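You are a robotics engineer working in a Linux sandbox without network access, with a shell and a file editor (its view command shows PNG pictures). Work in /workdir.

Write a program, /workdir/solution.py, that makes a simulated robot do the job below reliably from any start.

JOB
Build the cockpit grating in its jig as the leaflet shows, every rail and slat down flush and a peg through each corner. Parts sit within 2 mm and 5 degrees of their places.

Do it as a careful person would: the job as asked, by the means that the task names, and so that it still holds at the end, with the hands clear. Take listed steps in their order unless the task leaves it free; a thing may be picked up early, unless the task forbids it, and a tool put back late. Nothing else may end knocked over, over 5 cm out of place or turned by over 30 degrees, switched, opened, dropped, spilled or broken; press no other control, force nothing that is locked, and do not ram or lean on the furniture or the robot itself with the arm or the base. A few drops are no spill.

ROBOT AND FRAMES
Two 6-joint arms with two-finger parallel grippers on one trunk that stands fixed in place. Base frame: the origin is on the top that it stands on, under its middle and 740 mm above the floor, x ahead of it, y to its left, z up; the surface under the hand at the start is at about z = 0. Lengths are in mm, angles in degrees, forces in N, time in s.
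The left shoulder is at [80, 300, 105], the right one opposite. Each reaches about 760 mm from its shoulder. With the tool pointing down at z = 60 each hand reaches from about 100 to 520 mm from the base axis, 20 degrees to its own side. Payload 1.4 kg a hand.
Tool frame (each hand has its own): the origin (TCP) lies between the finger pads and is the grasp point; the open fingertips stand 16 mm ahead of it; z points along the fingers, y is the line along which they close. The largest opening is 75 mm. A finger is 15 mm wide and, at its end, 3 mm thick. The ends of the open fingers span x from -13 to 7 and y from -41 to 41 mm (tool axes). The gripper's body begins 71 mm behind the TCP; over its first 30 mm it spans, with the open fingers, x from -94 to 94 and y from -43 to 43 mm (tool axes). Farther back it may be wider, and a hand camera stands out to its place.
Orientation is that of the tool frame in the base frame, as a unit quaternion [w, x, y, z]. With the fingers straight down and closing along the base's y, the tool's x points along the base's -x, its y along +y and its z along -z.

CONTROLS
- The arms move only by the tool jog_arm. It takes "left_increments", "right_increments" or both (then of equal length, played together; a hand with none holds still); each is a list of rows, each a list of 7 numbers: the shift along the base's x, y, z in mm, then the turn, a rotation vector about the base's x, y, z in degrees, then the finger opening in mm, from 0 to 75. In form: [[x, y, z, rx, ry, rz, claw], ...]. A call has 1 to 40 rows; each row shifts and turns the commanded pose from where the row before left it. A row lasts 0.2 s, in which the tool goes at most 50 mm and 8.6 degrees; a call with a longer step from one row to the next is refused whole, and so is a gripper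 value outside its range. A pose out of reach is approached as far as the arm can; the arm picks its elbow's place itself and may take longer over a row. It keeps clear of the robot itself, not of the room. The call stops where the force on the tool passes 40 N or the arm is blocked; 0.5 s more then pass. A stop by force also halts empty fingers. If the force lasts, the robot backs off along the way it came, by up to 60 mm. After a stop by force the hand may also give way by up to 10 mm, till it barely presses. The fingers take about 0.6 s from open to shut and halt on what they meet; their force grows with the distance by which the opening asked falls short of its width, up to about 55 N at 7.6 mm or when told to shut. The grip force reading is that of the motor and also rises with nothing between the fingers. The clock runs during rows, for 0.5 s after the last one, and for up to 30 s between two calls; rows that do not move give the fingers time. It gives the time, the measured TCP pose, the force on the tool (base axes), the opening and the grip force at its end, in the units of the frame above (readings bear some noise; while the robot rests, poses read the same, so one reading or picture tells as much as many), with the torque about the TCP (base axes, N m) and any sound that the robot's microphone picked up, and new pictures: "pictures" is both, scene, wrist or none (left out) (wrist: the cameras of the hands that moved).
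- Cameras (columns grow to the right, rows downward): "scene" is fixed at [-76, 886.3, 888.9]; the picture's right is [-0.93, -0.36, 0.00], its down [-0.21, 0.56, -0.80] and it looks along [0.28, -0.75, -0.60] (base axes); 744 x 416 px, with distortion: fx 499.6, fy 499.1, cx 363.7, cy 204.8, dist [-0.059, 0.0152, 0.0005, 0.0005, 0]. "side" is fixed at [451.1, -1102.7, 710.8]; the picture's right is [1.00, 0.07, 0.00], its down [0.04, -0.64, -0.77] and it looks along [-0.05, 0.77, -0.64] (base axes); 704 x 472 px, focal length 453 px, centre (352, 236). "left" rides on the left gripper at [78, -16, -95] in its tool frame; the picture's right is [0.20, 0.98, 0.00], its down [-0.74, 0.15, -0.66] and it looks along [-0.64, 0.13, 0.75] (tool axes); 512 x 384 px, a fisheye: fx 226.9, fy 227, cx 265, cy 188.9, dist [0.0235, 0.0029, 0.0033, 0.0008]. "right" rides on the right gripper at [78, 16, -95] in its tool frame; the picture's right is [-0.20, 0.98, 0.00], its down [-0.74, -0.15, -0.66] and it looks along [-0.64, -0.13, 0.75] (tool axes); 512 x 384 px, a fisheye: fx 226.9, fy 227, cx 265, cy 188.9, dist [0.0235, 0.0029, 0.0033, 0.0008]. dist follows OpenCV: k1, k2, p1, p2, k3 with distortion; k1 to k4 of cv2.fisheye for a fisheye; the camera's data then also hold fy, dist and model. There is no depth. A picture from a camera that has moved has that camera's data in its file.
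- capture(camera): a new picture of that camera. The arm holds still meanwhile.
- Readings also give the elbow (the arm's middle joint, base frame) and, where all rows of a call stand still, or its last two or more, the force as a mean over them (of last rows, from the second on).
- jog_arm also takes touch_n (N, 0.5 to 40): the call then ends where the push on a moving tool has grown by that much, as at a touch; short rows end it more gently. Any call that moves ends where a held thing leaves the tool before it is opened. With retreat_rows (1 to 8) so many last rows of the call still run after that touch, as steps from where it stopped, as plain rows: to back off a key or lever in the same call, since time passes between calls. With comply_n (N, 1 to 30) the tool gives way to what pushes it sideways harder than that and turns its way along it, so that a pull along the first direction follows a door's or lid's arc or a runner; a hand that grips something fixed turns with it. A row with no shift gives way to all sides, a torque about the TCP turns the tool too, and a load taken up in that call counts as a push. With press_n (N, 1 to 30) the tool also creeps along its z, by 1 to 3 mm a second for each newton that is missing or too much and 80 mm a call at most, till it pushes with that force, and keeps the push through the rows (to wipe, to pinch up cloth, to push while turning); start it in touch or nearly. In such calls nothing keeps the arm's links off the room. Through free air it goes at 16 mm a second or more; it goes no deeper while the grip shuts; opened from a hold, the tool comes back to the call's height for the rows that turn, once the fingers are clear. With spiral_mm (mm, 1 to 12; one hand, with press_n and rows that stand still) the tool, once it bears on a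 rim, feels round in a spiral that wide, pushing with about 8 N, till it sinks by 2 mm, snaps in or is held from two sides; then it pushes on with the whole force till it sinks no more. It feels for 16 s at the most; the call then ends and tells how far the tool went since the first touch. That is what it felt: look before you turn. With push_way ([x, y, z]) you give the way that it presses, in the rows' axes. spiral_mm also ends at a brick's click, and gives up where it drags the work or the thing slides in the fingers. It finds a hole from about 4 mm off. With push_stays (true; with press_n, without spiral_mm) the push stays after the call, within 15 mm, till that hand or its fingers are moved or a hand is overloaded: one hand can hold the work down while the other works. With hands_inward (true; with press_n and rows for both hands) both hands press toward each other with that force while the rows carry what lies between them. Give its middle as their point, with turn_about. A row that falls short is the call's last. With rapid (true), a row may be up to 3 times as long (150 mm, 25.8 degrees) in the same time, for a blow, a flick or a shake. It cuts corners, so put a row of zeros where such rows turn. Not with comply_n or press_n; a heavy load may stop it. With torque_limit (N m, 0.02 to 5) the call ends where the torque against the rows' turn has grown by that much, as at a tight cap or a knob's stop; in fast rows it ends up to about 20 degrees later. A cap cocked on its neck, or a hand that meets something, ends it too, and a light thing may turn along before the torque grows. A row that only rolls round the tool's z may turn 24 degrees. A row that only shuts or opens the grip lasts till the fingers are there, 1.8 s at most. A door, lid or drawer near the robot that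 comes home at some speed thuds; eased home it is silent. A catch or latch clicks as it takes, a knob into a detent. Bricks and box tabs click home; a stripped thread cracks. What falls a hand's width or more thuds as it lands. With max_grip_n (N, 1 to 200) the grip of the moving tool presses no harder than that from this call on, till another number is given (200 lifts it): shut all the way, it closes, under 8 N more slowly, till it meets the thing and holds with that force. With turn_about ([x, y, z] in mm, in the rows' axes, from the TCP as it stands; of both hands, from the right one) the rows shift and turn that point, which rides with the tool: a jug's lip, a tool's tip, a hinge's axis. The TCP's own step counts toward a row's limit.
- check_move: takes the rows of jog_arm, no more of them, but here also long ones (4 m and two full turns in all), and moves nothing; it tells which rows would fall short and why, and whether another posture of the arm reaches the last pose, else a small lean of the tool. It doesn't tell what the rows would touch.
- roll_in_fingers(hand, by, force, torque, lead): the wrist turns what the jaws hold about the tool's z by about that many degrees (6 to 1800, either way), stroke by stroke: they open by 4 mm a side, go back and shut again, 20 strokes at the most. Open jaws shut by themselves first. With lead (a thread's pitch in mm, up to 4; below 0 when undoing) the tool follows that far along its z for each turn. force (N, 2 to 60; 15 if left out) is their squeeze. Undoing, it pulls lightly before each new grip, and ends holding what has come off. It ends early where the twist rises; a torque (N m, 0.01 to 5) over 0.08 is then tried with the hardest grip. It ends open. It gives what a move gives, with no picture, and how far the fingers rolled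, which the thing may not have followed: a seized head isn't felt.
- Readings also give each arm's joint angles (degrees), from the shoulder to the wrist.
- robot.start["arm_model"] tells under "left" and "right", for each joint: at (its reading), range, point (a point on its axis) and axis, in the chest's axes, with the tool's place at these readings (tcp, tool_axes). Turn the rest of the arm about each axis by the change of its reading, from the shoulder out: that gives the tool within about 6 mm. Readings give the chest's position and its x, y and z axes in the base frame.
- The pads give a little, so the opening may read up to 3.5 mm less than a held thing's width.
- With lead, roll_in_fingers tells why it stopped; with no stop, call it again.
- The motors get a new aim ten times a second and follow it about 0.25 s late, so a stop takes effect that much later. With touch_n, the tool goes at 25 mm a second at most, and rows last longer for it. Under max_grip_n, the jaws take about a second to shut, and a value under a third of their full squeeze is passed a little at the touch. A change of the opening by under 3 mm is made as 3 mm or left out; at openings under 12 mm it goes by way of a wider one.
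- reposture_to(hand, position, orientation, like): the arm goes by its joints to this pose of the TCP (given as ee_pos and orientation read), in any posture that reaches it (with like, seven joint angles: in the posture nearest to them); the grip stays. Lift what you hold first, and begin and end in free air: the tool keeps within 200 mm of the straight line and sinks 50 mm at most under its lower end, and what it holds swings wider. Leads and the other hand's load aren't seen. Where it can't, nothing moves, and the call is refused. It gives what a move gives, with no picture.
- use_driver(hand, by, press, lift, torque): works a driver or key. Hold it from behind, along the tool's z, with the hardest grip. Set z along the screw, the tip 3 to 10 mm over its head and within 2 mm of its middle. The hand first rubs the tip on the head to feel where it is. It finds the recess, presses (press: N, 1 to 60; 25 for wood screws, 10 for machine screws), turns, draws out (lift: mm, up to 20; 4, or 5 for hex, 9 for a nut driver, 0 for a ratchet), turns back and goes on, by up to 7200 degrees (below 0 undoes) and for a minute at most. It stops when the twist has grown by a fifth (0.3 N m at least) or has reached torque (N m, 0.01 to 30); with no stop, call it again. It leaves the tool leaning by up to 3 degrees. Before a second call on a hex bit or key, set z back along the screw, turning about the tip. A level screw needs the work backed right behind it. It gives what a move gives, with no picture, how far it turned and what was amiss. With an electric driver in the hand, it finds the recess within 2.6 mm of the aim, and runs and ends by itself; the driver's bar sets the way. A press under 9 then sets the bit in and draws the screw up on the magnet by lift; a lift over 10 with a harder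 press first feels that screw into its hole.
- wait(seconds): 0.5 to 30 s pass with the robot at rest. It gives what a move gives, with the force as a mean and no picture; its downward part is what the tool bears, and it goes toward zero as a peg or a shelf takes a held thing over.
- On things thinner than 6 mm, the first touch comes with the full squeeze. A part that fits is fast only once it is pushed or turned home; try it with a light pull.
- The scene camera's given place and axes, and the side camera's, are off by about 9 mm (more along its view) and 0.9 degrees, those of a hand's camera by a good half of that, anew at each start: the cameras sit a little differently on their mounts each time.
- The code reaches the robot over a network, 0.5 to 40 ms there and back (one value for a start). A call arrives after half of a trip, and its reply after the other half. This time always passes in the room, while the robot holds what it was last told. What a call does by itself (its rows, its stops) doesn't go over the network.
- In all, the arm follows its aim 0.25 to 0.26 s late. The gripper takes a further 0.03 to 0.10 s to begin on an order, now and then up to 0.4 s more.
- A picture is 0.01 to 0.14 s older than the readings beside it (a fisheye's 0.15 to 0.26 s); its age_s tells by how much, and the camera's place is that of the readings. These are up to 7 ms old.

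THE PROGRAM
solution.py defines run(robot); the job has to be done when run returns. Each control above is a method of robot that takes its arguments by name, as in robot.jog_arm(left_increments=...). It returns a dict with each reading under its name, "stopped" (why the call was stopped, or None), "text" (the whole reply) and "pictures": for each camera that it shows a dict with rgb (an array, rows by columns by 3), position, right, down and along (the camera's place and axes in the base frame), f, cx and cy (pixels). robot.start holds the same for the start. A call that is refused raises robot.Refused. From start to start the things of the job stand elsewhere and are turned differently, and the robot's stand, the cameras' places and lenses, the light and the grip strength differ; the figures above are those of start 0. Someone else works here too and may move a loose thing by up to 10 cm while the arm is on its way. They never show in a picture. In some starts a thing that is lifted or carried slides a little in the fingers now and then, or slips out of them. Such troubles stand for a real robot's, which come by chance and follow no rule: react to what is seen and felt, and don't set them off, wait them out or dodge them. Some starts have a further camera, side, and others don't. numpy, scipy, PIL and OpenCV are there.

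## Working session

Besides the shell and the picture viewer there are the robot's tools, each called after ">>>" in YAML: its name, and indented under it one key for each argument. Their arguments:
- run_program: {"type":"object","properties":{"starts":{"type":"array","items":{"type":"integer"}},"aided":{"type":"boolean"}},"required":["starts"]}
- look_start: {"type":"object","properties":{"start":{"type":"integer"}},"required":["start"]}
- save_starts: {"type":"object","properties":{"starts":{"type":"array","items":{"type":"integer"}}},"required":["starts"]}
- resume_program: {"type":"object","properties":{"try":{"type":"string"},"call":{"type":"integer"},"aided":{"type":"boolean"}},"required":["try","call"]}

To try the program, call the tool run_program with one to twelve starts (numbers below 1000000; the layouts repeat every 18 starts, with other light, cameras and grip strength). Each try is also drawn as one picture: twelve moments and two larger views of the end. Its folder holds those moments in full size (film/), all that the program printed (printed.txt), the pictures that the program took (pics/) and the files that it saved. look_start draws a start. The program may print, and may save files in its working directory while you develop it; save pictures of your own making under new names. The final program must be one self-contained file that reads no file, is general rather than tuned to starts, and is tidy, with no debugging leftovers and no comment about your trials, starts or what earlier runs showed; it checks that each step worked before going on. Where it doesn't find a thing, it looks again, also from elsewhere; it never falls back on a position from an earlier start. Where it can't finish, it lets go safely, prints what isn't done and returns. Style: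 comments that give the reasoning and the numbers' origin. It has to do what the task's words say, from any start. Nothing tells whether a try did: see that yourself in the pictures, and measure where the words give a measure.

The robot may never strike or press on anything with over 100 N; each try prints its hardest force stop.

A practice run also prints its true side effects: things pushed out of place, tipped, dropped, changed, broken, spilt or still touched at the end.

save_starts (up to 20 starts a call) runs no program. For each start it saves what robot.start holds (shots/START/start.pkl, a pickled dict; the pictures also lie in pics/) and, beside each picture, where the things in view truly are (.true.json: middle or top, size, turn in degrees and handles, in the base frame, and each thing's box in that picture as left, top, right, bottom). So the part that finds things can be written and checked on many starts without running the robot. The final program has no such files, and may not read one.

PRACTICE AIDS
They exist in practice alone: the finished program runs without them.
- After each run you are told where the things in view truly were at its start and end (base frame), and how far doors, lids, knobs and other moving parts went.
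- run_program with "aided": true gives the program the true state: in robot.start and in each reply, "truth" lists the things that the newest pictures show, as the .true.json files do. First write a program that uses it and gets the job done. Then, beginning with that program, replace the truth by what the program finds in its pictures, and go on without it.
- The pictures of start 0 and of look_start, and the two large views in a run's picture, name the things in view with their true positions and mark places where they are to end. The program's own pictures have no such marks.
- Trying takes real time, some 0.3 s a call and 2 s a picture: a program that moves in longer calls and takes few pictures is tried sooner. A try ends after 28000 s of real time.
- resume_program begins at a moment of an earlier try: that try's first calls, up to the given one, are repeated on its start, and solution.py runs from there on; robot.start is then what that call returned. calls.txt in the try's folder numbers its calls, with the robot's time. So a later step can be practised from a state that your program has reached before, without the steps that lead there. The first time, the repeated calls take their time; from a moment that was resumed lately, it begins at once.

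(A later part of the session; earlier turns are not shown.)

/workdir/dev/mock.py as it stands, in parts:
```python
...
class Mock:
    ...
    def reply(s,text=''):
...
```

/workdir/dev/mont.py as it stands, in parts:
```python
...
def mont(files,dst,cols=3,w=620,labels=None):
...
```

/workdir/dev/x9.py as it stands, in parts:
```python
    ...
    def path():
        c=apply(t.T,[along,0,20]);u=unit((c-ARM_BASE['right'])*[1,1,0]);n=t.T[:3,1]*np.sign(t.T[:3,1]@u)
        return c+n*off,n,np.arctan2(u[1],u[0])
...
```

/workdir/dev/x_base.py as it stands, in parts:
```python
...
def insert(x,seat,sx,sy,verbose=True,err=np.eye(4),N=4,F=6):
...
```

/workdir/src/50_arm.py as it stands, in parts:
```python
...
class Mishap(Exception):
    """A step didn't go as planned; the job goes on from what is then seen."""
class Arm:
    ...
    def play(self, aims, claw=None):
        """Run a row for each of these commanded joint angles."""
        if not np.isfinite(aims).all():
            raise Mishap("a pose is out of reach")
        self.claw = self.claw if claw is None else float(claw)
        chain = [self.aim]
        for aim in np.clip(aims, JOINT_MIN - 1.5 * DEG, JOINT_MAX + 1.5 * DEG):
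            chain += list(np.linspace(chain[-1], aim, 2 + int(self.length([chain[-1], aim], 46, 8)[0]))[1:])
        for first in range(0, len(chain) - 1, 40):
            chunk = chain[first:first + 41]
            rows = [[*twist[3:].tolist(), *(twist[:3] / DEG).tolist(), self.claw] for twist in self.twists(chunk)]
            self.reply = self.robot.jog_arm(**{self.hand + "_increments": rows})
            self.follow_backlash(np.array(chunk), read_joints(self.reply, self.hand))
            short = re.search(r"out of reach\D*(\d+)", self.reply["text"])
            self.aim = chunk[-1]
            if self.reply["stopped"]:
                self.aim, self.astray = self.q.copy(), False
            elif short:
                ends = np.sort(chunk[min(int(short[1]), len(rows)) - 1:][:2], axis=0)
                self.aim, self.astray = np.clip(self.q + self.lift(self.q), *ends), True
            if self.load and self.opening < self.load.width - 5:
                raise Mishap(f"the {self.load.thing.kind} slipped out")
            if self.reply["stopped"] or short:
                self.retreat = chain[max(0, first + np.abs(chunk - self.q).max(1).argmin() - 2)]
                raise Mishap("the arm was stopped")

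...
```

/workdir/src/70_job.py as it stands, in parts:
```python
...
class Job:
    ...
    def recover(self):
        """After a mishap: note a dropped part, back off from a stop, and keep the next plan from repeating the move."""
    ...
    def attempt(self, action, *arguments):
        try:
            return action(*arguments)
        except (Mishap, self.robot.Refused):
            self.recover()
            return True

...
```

```bash
cd /workdir && cat src/65_fitting.py; cat dev/trace.py
```

```text
# ---------------------------------------------------------------- how a part is worked into its seat
# The joints have under half a millimetre of play and no lead-in, and the arm is good to one or
# two. So a part comes down tilted and a little to one side, till its low edge hangs in the opening;
# is pushed across till that edge meets the wall; and is levelled against the wall.
# A step is the part's x, y, z, roll and pitch from its seat, the force on it, and the rows it takes.

ASIDE, PRESS, SHOVE = 4.0, 4.0, 6.0


def into_corner(ends, sides, roll, pitch):
    """For a bar whose ends meet their walls at the height `ends`, and then its sides at `sides`."""
    return [(ASIDE, ASIDE, ends, roll, -pitch, 0, 0, -PRESS, 3),
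            (0, ASIDE, ends - 2, roll, -pitch, -SHOVE, 0, -PRESS, 4),
            (0, ASIDE, sides + 1, roll, 0, -0.6 * SHOVE, 0, -PRESS, 4),
            (0, 0, sides, roll, 0, 0, -SHOVE, -PRESS, 4),
            (0, 0, sides - 3, 0, 0, 0, -SHOVE, -PRESS, 4),
            (0, 0, 0, 0, 0, 0, -0.4 * SHOVE, -6, 3)]


def wiggle(height, sideways, down):
    """Press, with a sideways force that goes round, to free what hangs on an edge."""
    return [(0, 0, height, 0, 0, sideways * np.cos(a), sideways * np.sin(a), -down, 2) for a in np.arange(5) * np.pi / 2]


STOP_HEIGHT, HALF = STOP_TOP - BOARD_TOP, BAR_HEIGHT / 2
FITTING = {
    LONG_RAIL: into_corner(STOP_HEIGHT, STOP_HEIGHT, 7, 1),
    SHORT_RAIL: into_corner(HALF, STOP_HEIGHT, 0, 1.5),
    # A bearer's body finds its way between the short rails while it hangs free; then its tongues seek the pockets.
    BEARER: [(ASIDE, 6.5, BAR_HEIGHT - 1, 0, -3, 0, 0, 0, 2),
             (0, 6.5, BAR_HEIGHT - 1, 0, -3, -4, 0, 0, 4),
             (0, 6.5, HALF + 4, 0, 0, -3, 0, -1, 5),
             (0, 6, HALF + 1, 11, 0, 0, 0, -6, 5),
             (0, 0, HALF, 11, 0, 0, -8, -6, 6),
             (0, 0, HALF - 3, 0, 0, 0, -8, -6, 5),
             (0, 0, 0, 0, 0, 0, -0.4 * SHOVE, -6, 3)],
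    # A slat finds the bearers' notches first, and then slides along in them till its own notches drop over the bearers.
    SLAT: [(ASIDE, ASIDE, BAR_HEIGHT, 8, 0, 0, 0, -PRESS, 3),
           (ASIDE, 0, BAR_HEIGHT - 1, 8, 0, 0, -SHOVE, -PRESS, 4),
           (ASIDE, 0, BAR_HEIGHT - 4, 0, 0, 0, -SHOVE, -PRESS, 4),
           (ASIDE, 0, HALF + 4.5, 0, -5.5, 0, -0.3 * SHOVE, -2.5, 4),
           (0, 0, HALF + 4, 0, -5.5, -SHOVE, 0, -2.5, 6),
           (0, 0, HALF - 3, 0, 0, -0.6 * SHOVE, 0, -PRESS, 5),
           (0, 0, 0, 0, 0, 0, 0, -6, 3)],
    PEG: [(3.5, 0, BAR_HEIGHT - 0.5, 0, -13, 0, 0, -PRESS, 3),
          (0, 0, BAR_HEIGHT - 1, 0, -13, -4, 0, -PRESS, 4),
          (0, 0, BAR_HEIGHT - 4, 0, 0, -3, 0, -0.7 * PRESS, 5),
          (0, 0, HALF + 3, 0, 0, 0, 0, 0, 3),
          (0, 0, HALF - 1, 0, 0, 0, 0, -2, 2),
          (0, 0, 0, 0, 0, 0, 0, -PRESS, 4)]}
# The signs by which a fitting may be mirrored. A short rail has a wall only on its inner side till it is nearly down.
MIRRORS = {kind: list(itertools.product((1, -1), (-1,) if kind == SHORT_RAIL else (1, -1))) for kind in FITTING}


def pry(angle):
    """Take a peg from the upper rail's hole into the lower one's, which may be a millimetre to one side.

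    It leans by the 3 degrees that the upper hole allows and is pushed across, upper rail and all, with
    its low edge ahead. That edge catches in the lower hole, which a level foot would skate over.
    """
    x, y = np.cos(angle), np.sin(angle)
    return [(0, 0, HALF - 1.5, -3 * y, 3 * x, 4 * x, 4 * y, -2, 5), (0, 0, HALF - 5, -1.5 * y, 1.5 * x, 2 * x, 2 * y, -3, 2)]


def as_steps(rows, along=1, across=1):
    """Offsets from the seat, forces and rows, mirrored by these two signs."""
    rows = np.array(rows) * [along, across, 1, across, along, along, across, 1, 1]
    return [(pose(rot_y(row[4] * DEG) @ rot_x(row[3] * DEG), row[:3]), row[5:8], int(row[8])) for row in rows]


def fitting_steps(kind, along, across):
    """The first step is where the part touches down."""
    if kind == PEG:
        # A peg has no length or width, so its second sign stands for a quarter turn of the way in.
        turn = pose(rot_z((1 - across) * np.pi / 4))
        return [(turn @ offset @ inverse(turn), turn[:3, :3] @ force, rows)
                for offset, force, rows in as_steps(FITTING[PEG], along)]
    return as_steps(FITTING[kind] + wiggle(0, 4, 9) + [(0, 0, 0, 0, 0, 0, 0, -5, 2)], along, across)
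# ---- development tracer (not part of the solution)
import pickle,time,os,traceback,resource
np.set_printoptions(precision=1,suppress=True,linewidth=220)
def P(*a):
    with open('out.txt','a') as f: print(*a,file=f)
def show(T): return '[%.1f %.1f %.1f|%.1f %.1f %.1f]'%(*T[:3,3],*(rot_vector(T[:3,:3])/DEG))
def nm(t): return ''.join(w[0] for w in t.kind.split())+'(%d,%d)'%tuple(t.centre[:2])
class Counter:
    def __init__(s,robot,n=0): s.r=robot;s.n=n;s.start=robot.start;s.Refused=robot.Refused;s.truth=robot.start.get('truth');s.t=robot.start.get('time_s',0);s.worst=0
    def __getattr__(s,k):
        f=getattr(s.r,k)
        def g(**kw):
            o=f(**kw);s.n+=1;s.t=o.get('time_s',s.t)
            if o.get('truth'): s.truth=o['truth']
            if o.get('stopped') or re.search('reach|meet|thud|heard|sound|left the',o.get('text','')): P('   !!',s.n,o.get('stopped'),'|',re.findall(r'[^\n]*(?:reach|meet|thud|heard|sound|left the)[^\n]*',o['text'])[:2])
            return o
        return g
def overlay(view,s=1.5):
    m=view.edges;im=cv2.resize(view.rgb[:,:,::-1],None,fx=s,fy=s,interpolation=cv2.INTER_CUBIC)
    if m is not None:
        for (u,v),w,e in zip(m.uv,m.weight,m.telling):
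            cv2.circle(im,(int((u+.5)*s*8-4),int((v+.5)*s*8-4)),6,(0,255,0) if w>.3 else (0,0,255) if e else (255,0,0),-1,cv2.LINE_AA,3)
    return im
def freeze(j):
    th=lambda t:(t.kind,t.T,t.seat)
    return dict(n=j.robot.n,P=j.scene.P,cal={h:c.values for h,c in j.scene.calibrations.items()},things=[th(t) for t in j.scene.things],bench=j.scene.bench,
        arms={h:{**{k:v for k,v in vars(a).items() if k not in('robot','calibration','load','reply')},'reply':{k:v for k,v in a.reply.items() if k!='pictures'}} for h,a in j.arms.items()},
        load=j.active and j.active.load and {**vars(j.active.load),'thing':th(j.active.load.thing)},trip=j.trip and tuple(j.trip)[1:],active=j.active and j.active.hand,
        job={k:v for k,v in vars(j).items() if k not in('robot','scene','arms','planner','trip','active','proud','missing')},failures=j.planner.failures)
def thaw(j,d):
    def th(k,T,seat): t=Thing(k,T);t.seat=seat;return t
    j.robot.n=d['n'];j.scene.P=d['P'];j.scene.bench=d['bench'];j.scene.things=[th(*t) for t in d['things']];vars(j).update(d['job']);j.planner.failures=d['failures']
    for h in HANDS: j.scene.calibrations[h].values=d['cal'][h];vars(j.arms[h]).update(d['arms'][h])
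    j.active=d['active'] and j.arms[d['active']]
    if d['load']: l=j.active.load=Load.__new__(Load);vars(l).update(d['load']);l.thing=th(*l.thing)
    j.trip=d['trip'] and Trip(d['load'] and l.thing,*d['trip'])
def wrap(cls,name,before=None,after=None):
    f=getattr(cls,name)
    def g(s,*a,**k):
        if before: before(s,*a,**k)
        o=f(s,*a,**k)
        if after: after(s,o,*a,**k)
        return o
    setattr(cls,name,g)
def at(j): return '#%d t%d'%(j.robot.n,j.robot.t)
def saw(j,v,arm,slack=1,tries=1):
    d=twist_between(np.eye(4),arm.drift,v.eye);e=v.edges
    low=[nm(t)+'%.2f/%d'%e.agreement(t) for t in e.things if e.agreement(t)[1]>10 and e.agreement(t)[0]<.55] if e else 'NO EDGES'
    P('    look',j.robot.n,'drift %.2f %.1f'%(np.linalg.norm(d[:3])/DEG,np.linalg.norm(d[3:])),('hold '+show(arm.hold@j.trip.grip)+' %.2f/%d'%e.agreement(arm.load.thing)) if arm.load and e else '',low or '')
    if arm.load and getattr(j,'_place',None) is not None and slack==1 and (inverse(j._place)@arm.load.thing.T)[2,3]<45: P('      at',show(inverse(j._place)@arm.load.thing.T))
    if slack>1 and arm.load: P('      END',show(inverse(j._place)@arm.load.thing.T),'F',arm.reply[arm.hand+'_contact_force'])
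    cv2.imwrite('o%04d.jpg'%j.robot.n,overlay(v),[cv2.IMWRITE_JPEG_QUALITY,80])
def looking(j,arm,slack=1,tries=1):
    d=freeze(j);d['P']=d['P'].astype(np.float32);d['trip']=d['trip'] and (*d['trip'][:4],None,None,None);d['job']={};d['hand']=arm.hand;d['slack']=slack;d['truth']=j.robot.truth
    pickle.dump(d,open('look_%d.pkl'%(j.robot.n+1),'wb'))
wrap(Job,'look',looking,saw)
_rs=Job.run_steps
def run_steps(arm,place,steps):
    _rs(arm,place,steps);P('    ran',len(steps),show(inverse(place)@arm.tool@arm.hold))
Job.run_steps=staticmethod(run_steps)
def fetching(j,t):
    j._place=None;G=t.grip;T=t.thing.T@t.turn@G
    P(at(j),'FETCH',nm(t.thing),t.hand,'tip',apply(G,TIP),'tilt %.0f'%(np.arccos(-T[2,2])/DEG),'askew %.0f'%(np.arcsin(T[2,1])/DEG),'spots',len(t.places)-len(t.seats),'q',(j.arms[t.hand].calibration.joints(T)/DEG).round())
wrap(Job,'fetch',fetching)
wrap(Job,'set_down',lambda j,a,p,g:P(at(j),'SETDOWN',show(p),g))
wrap(Job,'put_in',lambda j,a,p,g,n:P(at(j),'PUTIN',a.load.thing.kind,n,'gap',g,'q',(a.joints(p@inverse(a.hold))/DEG).round()))
def working(j,a,p,m): j._place=p;P('  ',at(j),'WORK',m)
wrap(Job,'work_in',working)
def accepted(j,ok,t,n,views):
    if ok and j._was is not None: return
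    c=min([k for k in j.robot.truth if k['name']==t.kind],key=lambda k:np.linalg.norm(k['centre']-t.centre),default=None) if j.robot.truth else None
    P('  ',at(j),'ACCEPT' if ok else 'REJECT',nm(t),j._mis,['%.2f/%d'%v.agreement(t) for v in views],('truth',c['centre'],c['tilt'],c['foot_top_z']) if c else '')
def accepting(j,t,n,views): o=j.misfit(t,n);j._mis=np.array([abs(o[:,:2]).max(),o[:,2].max()]);j._was=t.seat;views[1:] and P('      review',nm(t),j._mis,['%.2f/%d'%v.agreement(t) for v in views])
wrap(Job,'accept',accepting,accepted)
wrap(Job,'press',lambda j,t,n:P('  ',at(j),'PRESS',nm(t)))
wrap(Job,'check_grating',lambda j:P(at(j),'CHECK'))
wrap(Job,'put_back',lambda j,a:P(at(j),'PUTBACK'))
wrap(Load,'learn',lambda l,v,c:traceback.extract_stack()[-3].name=='follow_slide' and P('    SLIDE',show(inverse(l.grasp)@inverse(v.T)@l.thing.T)))
wrap(Job,'swing',lambda j,p:P(at(j),'SWING',nm(p.thing),round(heading(p.thing.T)/DEG),p.hand,'to',show(p.end),'tilt',(np.arccos(-(p.thing.T@p.tools)[:,2,2])/DEG).round()))
wrap(Job,'lose',lambda j,t:P('  ',at(j),'LOST',nm(t)))
wrap(Job,'inspect',lambda j,p:P(at(j),'INSPECT',p),lambda j,o,p:P('    absent',{k:j.scene.absent(k) for k in KIT if j.scene.absent(k)},'last',[nm(t)+show(t.T) for t in j.scene.things[-1:]]))
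for _n in('first_survey','survey'): wrap(Job,_n,after=lambda j,o:P(at(j),'SURVEYED absent',{k:j.scene.absent(k) for k in KIT if j.scene.absent(k)},'leads',np.round(j.leads).tolist(),'fingers',list(j.finger_pictures)))
wrap(Job,'recover',lambda j:P('  ',at(j),'MISHAP',traceback.format_exc().strip().split('\n')[-1][-150:]))
def glided(a,o,T,stride=0,within=np.inf,corrections=3):
    if within<2.1: P('    glide miss %.1f'%a.miss(T),end_note(a,T))
def end_note(a,T): return show(inverse(T)@a.tool) if a.miss(T)>2 else ''
wrap(Arm,'glide',after=glided)
wrap(Arm,'grip',after=lambda a,o,c:c==0 and a.opening>3 and P('    gripped',a.opening))
MOVES=[]
_fo=Arm.follow
def follow(a,points,stride=38.0,claw=None):
    m=dict(n=a.robot.n,hand=a.hand,q0=a.q.copy(),aim0=a.aim.copy(),sag=a.sag.copy(),goal=np.array(points[-1]),stride=stride,load=a.load and a.load.thing.kind)
    _fo(a,points,stride,claw);m.update(q=a.q.copy(),aim=a.aim.copy());MOVES.append(m)
Arm.follow=follow
def stepping(j):
    pickle.dump(MOVES,open('moves.pkl','wb'))
    pickle.dump(freeze(j),open('state_%d.pkl'%j.robot.n,'wb'))
    SEEN[j.robot.n]=SEEN.get(j.robot.n,0)+1
    if STOP(j) or SEEN[j.robot.n]>25 or j.robot.t>TMAX: raise KeyboardInterrupt
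STOP=lambda j:False
SEEN={};TMAX=1900
RESUME=None
wrap(Job,'step',stepping)
def run(robot):
    if RESUME: 
        d=pickle.load(open('/workdir/runs/'+RESUME,'rb'));robot.start={**pickle.load(open('/workdir/shots/0/start.pkl','rb'))}
    j=Job(Counter(robot))
    if RESUME: thaw(j,d)
    if 'MOCK' in globals(): MOCK.job=j
    try: MAIN(j)
    except KeyboardInterrupt: print('stopped by tracer')
    except Exception: P(traceback.format_exc());raise
    P(at(j),'END cpu %d mem %d'%(time.process_time(),resource.getrusage(resource.RUSAGE_SELF).ru_maxrss/1024),'open',{k:j.planner.open_seats(k) for k in SEATS if j.planner.open_seats(k)})
MAIN=lambda j:j.run()
```

```bash
cd /workdir && python - <<'E'
import sys; sys.path.insert(0,'dev')
from mont import mont
ns=[66,68,71,74,80,87,90,92,94,100,105,107]
mont([f'runs/040_start72/pics/{n:03d}_right.png' for n in ns],'/tmp/a.png',4,400,ns)
E
cat src/45_search.py | sed -n '/^def find_parts/,/^def likely_rests/p'; cat dev/sv.py
```

```text
def find_parts(scene, views):
    """Look for the things of the kit that are absent, in what the known ones leave unexplained.

    Returns up to eight places where something wooden seems to be that couldn't be made out, the likeliest last.
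    """
    chart, screens, unclear = Chart(2.5), scene.of_kind(LEAFLET), []
    board, bench = chart.outline(scene.jig.corners), chart.outline(scene.bench)
    stops = np.any([chart.outline(apply(scene.jig.T, box_corners(lo, hi)))
                    for lo, hi in zip(SHAPES[JIG].los[1:], SHAPES[JIG].his[1:])], axis=0)

    def candidates(postures, heights, stuffs, least):
        """Score, kind, size, place and the resting poses of that size, for all that matches a template.

        `stuffs` is what tells the thing from the bench, from the board and, if it may lie on one, from a bar.
        """
        surface, ground = np.float32(board), np.float32(BOARD_TOP * board)
        for bar in scene.of_kind(*BARS) if stuffs[2:] else ():
            chart.fill(surface, bar.corners, 2)
            chart.fill(ground, bar.corners, bar.corners[:, 2].max())
        layer = np.choose(surface.astype(int), [chart.paint(views, stuff, [ground + z for z in heights], screens) for stuff in stuffs])
        known = np.any([stops, ~bench] + [chart.outline(thing.corners) for thing in scene.things if thing.kind != JIG], axis=0)
        known = chart.grow(known, 3) & (surface < 2)
        layer[known] = np.minimum(layer[known], 0.4)
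        centres = (layer > 0.55) & ~known
        for kind, rests in postures.items() if centres.any() else ():
            sizes = [tuple(np.ptp(Thing(kind, T).corners, axis=0)[:2].round()) for T in rests]
            for size in set(sizes):
                template = oblong(*size, 4.0 if size[1] > 15 else 3.0) if size[0] > size[1] else disc(size[0] / 2)
                scores, poses = chart.match([layer], centres, template, np.arange(0, 180, 2.5) * DEG)
                poses[:, 2, 3] = ground[centres]
                options = [T for T, own in zip(rests, sizes) if own == size]
                yield from ((score, kind, size, T, options) for score, T in zip(scores, poses) if score > least)

    def search(found, near, lead, doubt):
        found = sorted(found, key=lambda entry: -entry[0])
        while found:
            # All kinds and postures near the best match that it doesn't lead by much are its rivals.
            best, kind, _, T, options = found[0]
            patch, rivals = chart.grow(chart.outline(Thing(kind, T @ options[0]).corners), near), {}
            here = [patch[chart.index(entry[3][:3, 3])] for entry in found]
            for score, kind, size, T, options in itertools.compress(found, here):
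                if score > best - lead:
                    rivals.setdefault((kind, size), [Thing(kind, T @ rest) for rest in options])
            trials = sum(rivals.values(), [])
            shares = [confirm(scene, views, trial, doubt) + 0.04 * (trial.T[2, 2] > 0.9) for trial in trials]
            winner, sure = trials[np.argmax(shares)], max(shares) > SURE
            if sure:
                scene.add(winner, ON_THE_BENCH)
            else:
                unclear.append((max(shares), winner.centre))
            found = [entry for entry, inside in zip(found, here)
                     if scene.absent(entry[1]) and not (inside and (sure or entry[1:3] in rivals))]

    flat = {kind: resting_poses(kind) for kind in (*BARS, RACK) if scene.absent(kind)}
    if flat:
        search(candidates(flat, (5, 15), (IS_WOOD, IS_TEAK), 0.75), 5, 0.05, ON_THE_BENCH)
    for rack, x in itertools.product(scene.of_kind(RACK), RACK_HOLES):
        peg = Thing(PEG, rack.T @ shift(x, 0, RACK_FLOOR))
        if scene.absent(PEG) and all(other.distance(peg.centre[None]) > 3 for other in scene.of_kind(PEG)):
            if not hole_is_dark(views, rack, x):
                scene.add(peg, ON_THE_BENCH)
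    if scene.absent(PEG):
        standing, lying = resting_poses(PEG)
        search([*candidates({PEG: [standing]}, (7, 17, 27), (IS_WOOD, IS_TEAK, IS_PALE), 0.68),
                *candidates({PEG: [lying]}, (6,), (IS_PALE, IS_STREAK, IS_PALE), 0.78)], 12, 1, ON_THE_BENCH * [1, 1, 4, 2, 2, 1])
    places = [place for _, place in sorted(unclear, key=lambda entry: entry[0])]
    return [place for place in places if min(thing.distance(place[None]) for thing in scene.things) > 5][-8:]


def mark_new_teak(scene, view):
    """How much each pixel speaks for a bar that isn't known.

    Teak that no known thing accounts for does, and any other colour speaks against it. On known
    teak it goes by the known things' edges, which a bar that lies on top would hide.
    """
    v, u = np.indices(view.hidden.shape)[:, ::2, ::2]
    materials = cast(scene.things, view.eye, view.rays(np.c_[u.ravel(), v.ravel()]))[1] // len(SHADES)
    known = np.isin(materials, (TEAK, RED)).reshape(u.shape).astype(np.uint8)
    known = cv2.resize(cv2.dilate(known, np.ones((3, 3), np.uint8)), view.hidden.shape[::-1])
    marks = np.zeros((2, *known.shape))
    if view.edges:
        u, v = view.edges.uv[view.edges.telling].round().astype(int).T
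        marks[(view.edges.weight[view.edges.telling] > 0.15).astype(int), v, u] = 1
    hidden, shown = (cv2.GaussianBlur(image, (0, 0), 2.5) for image in marks)
    belief = 1 - known / 2 + (hidden - shown) / (hidden + shown + 0.02) / 2
    view.stuff[IS_NEW] = np.minimum(view.stuff[IS_TEAK], 255 * belief).astype(np.uint8)


def lowered(room, places, half_length):
    """The poses in which level bars at these places come to bear on something on both sides of their middle."""
    along = np.linspace(8, half_length - 10, 8)
    left, right = (room.coarse[room.COARSE.index(apply(places, np.outer(along, [sign, 0, 0])))] for sign in (-1, 1))
    slopes = ((right[:, None] - left[..., None]) / (along + along[:, None])).reshape(len(places), -1)
    heights = np.repeat(left, len(along), 1) + slopes * np.repeat(along, len(along))
    bearing = np.arange(len(places)), heights.argmax(1)
    return shift(z=heights[bearing]) @ places @ pose(rot_y(-np.arctan(slopes[bearing])))


def likely_rests(scene, evidence, level, kind):
"""first-survey views of any traced run"""
exec(open('/workdir/dev/rl.py').read())
def survey_pics(run):
    """(call, hand, picture, q, way, opening) up to the end of the first survey"""
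    import re
    end=int(re.search(r'#(\d+) t\d+ SURVEYED',open('/workdir/runs/%s/out.txt'%run).read())[1])
    M=pickle.load(open('/workdir/runs/%s/moves.pkl'%run,'rb'));out=[]
    caps=[int(l.split()[0]) for l in open('/workdir/runs/%s/calls.txt'%run) if 'capture' in l]
    fs=sorted([f[:-5] for f in glob.glob('/workdir/runs/%s/pics/*.json'%run) if '/000_' not in f],key=lambda f:int(f.split('/')[-1].split('_')[0]))
    for n,f in zip(caps,fs):
        if n>end: break
        p=json.load(open(f+'.json'));p['rgb']=cv2.imread(f+'.png')[:,:,::-1].copy();m=[m for m in M if m['n']<n][-1]
        out.append([n,m['hand'],p,m['q'],np.sign((m['q']-m['q0']).round(3)),0.,m['n']])
    for a,b in zip(out,out[1:]):
        if a[6]==b[6]: a[5]=75.
    return [o[:6] for o in out]
def start_scene(run):
    S=survey_pics(run);scene=Scene()
    for h in HANDS:
        c=scene.calibrations[h];pics=[cv2.imread('/workdir/runs/%s/pics/000_%s.png'%(run,h))[:,:,::-1]]+[s[2]['rgb'] for s in S if s[1]==h and s[5]>70];lens=Lens([s[2] for s in S if s[1]==h][0])
        tips=find_fingertips(pics,lens,c.mount(),74.9)
        if tips is not None: scene.learn_mount(h,lens,tips,74.9)
        else: print('no tips',run,h)
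    return scene,[View(p,scene.calibrations[h],q,w,o) for n,h,p,q,w,o in S if o<70]
```

View /tmp/a.png

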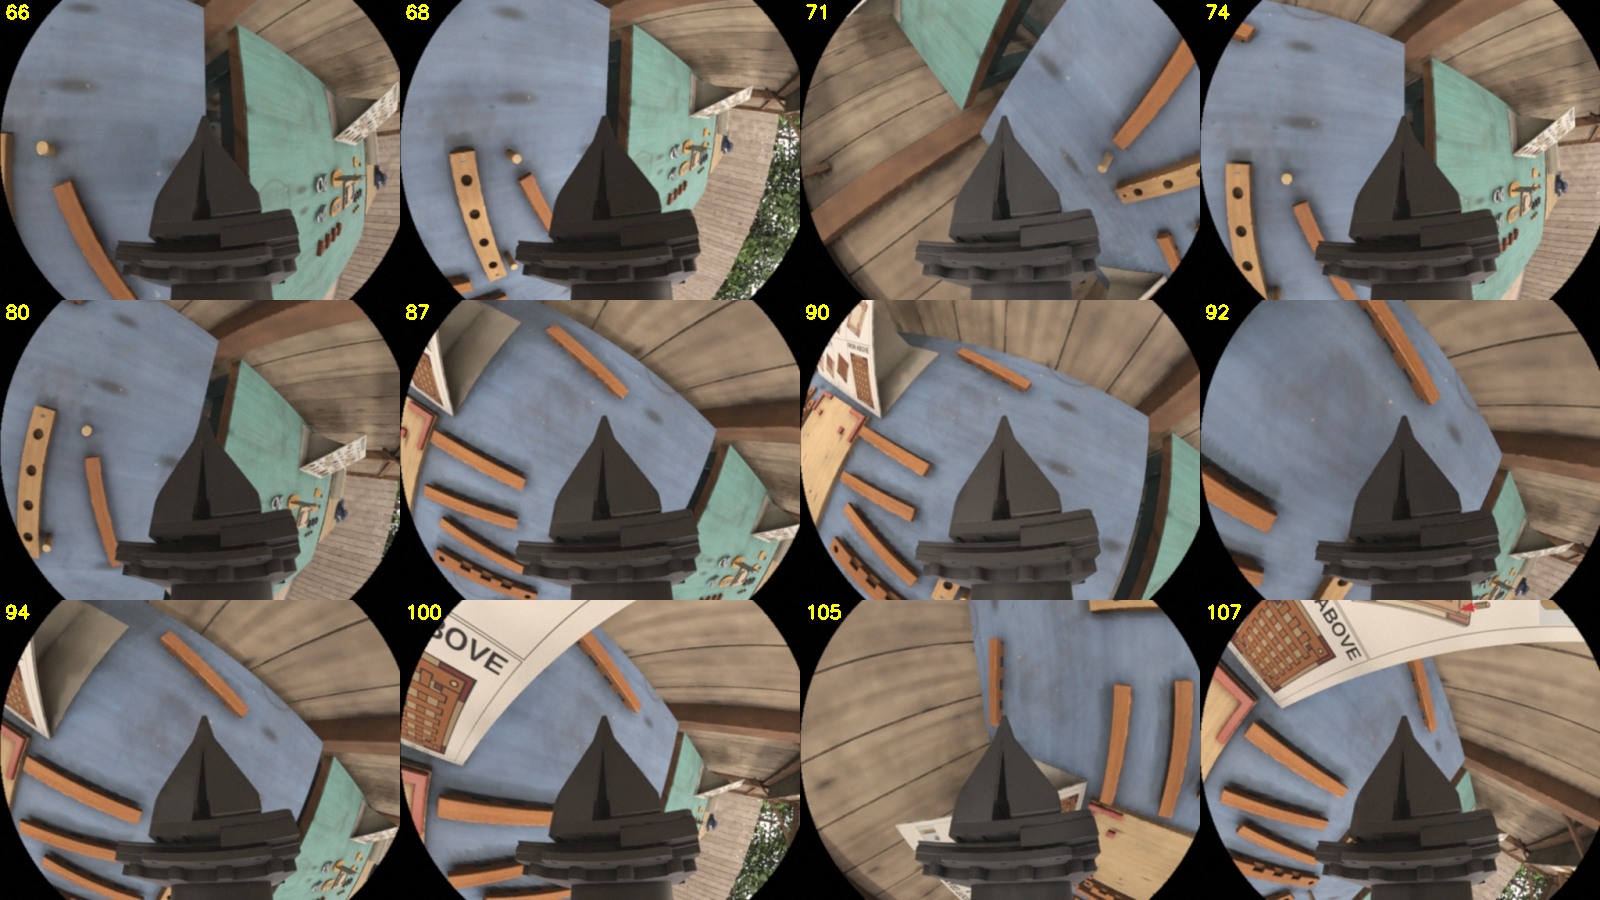

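```bash
cd /workdir && python - <<'E'
def sub(f,a,b):
    s=open(f).read(); assert s.count(a)==1,(f,a,s.count(a)); open(f,'w').write(s.replace(a,b))
sub('src/70_job.py','''        except (Mishap, self.robot.Refused):
            self.recover()
''','''        except (Mishap, self.robot.Refused) as mishap:
            print("Setback:", mishap)
            self.recover()
''')
sub('src/50_arm.py','''raise Mishap("the arm was stopped")''','''raise Mishap(self.reply["stopped"] or "the arm fell short")''')
E
python dev/build.py dev/trace.py && (time timeout 560 python dev/mock.py 3 2>&1 | tail -5)
```

```text
Setback: the grip missed
Setback: the grip missed
Setback: the grip missed
The grating is built.
mock done: calls 567 pics 184 sim s 917 real 135
real	2m15.404s
user	3m51.166s
sys	0m4.920s
```

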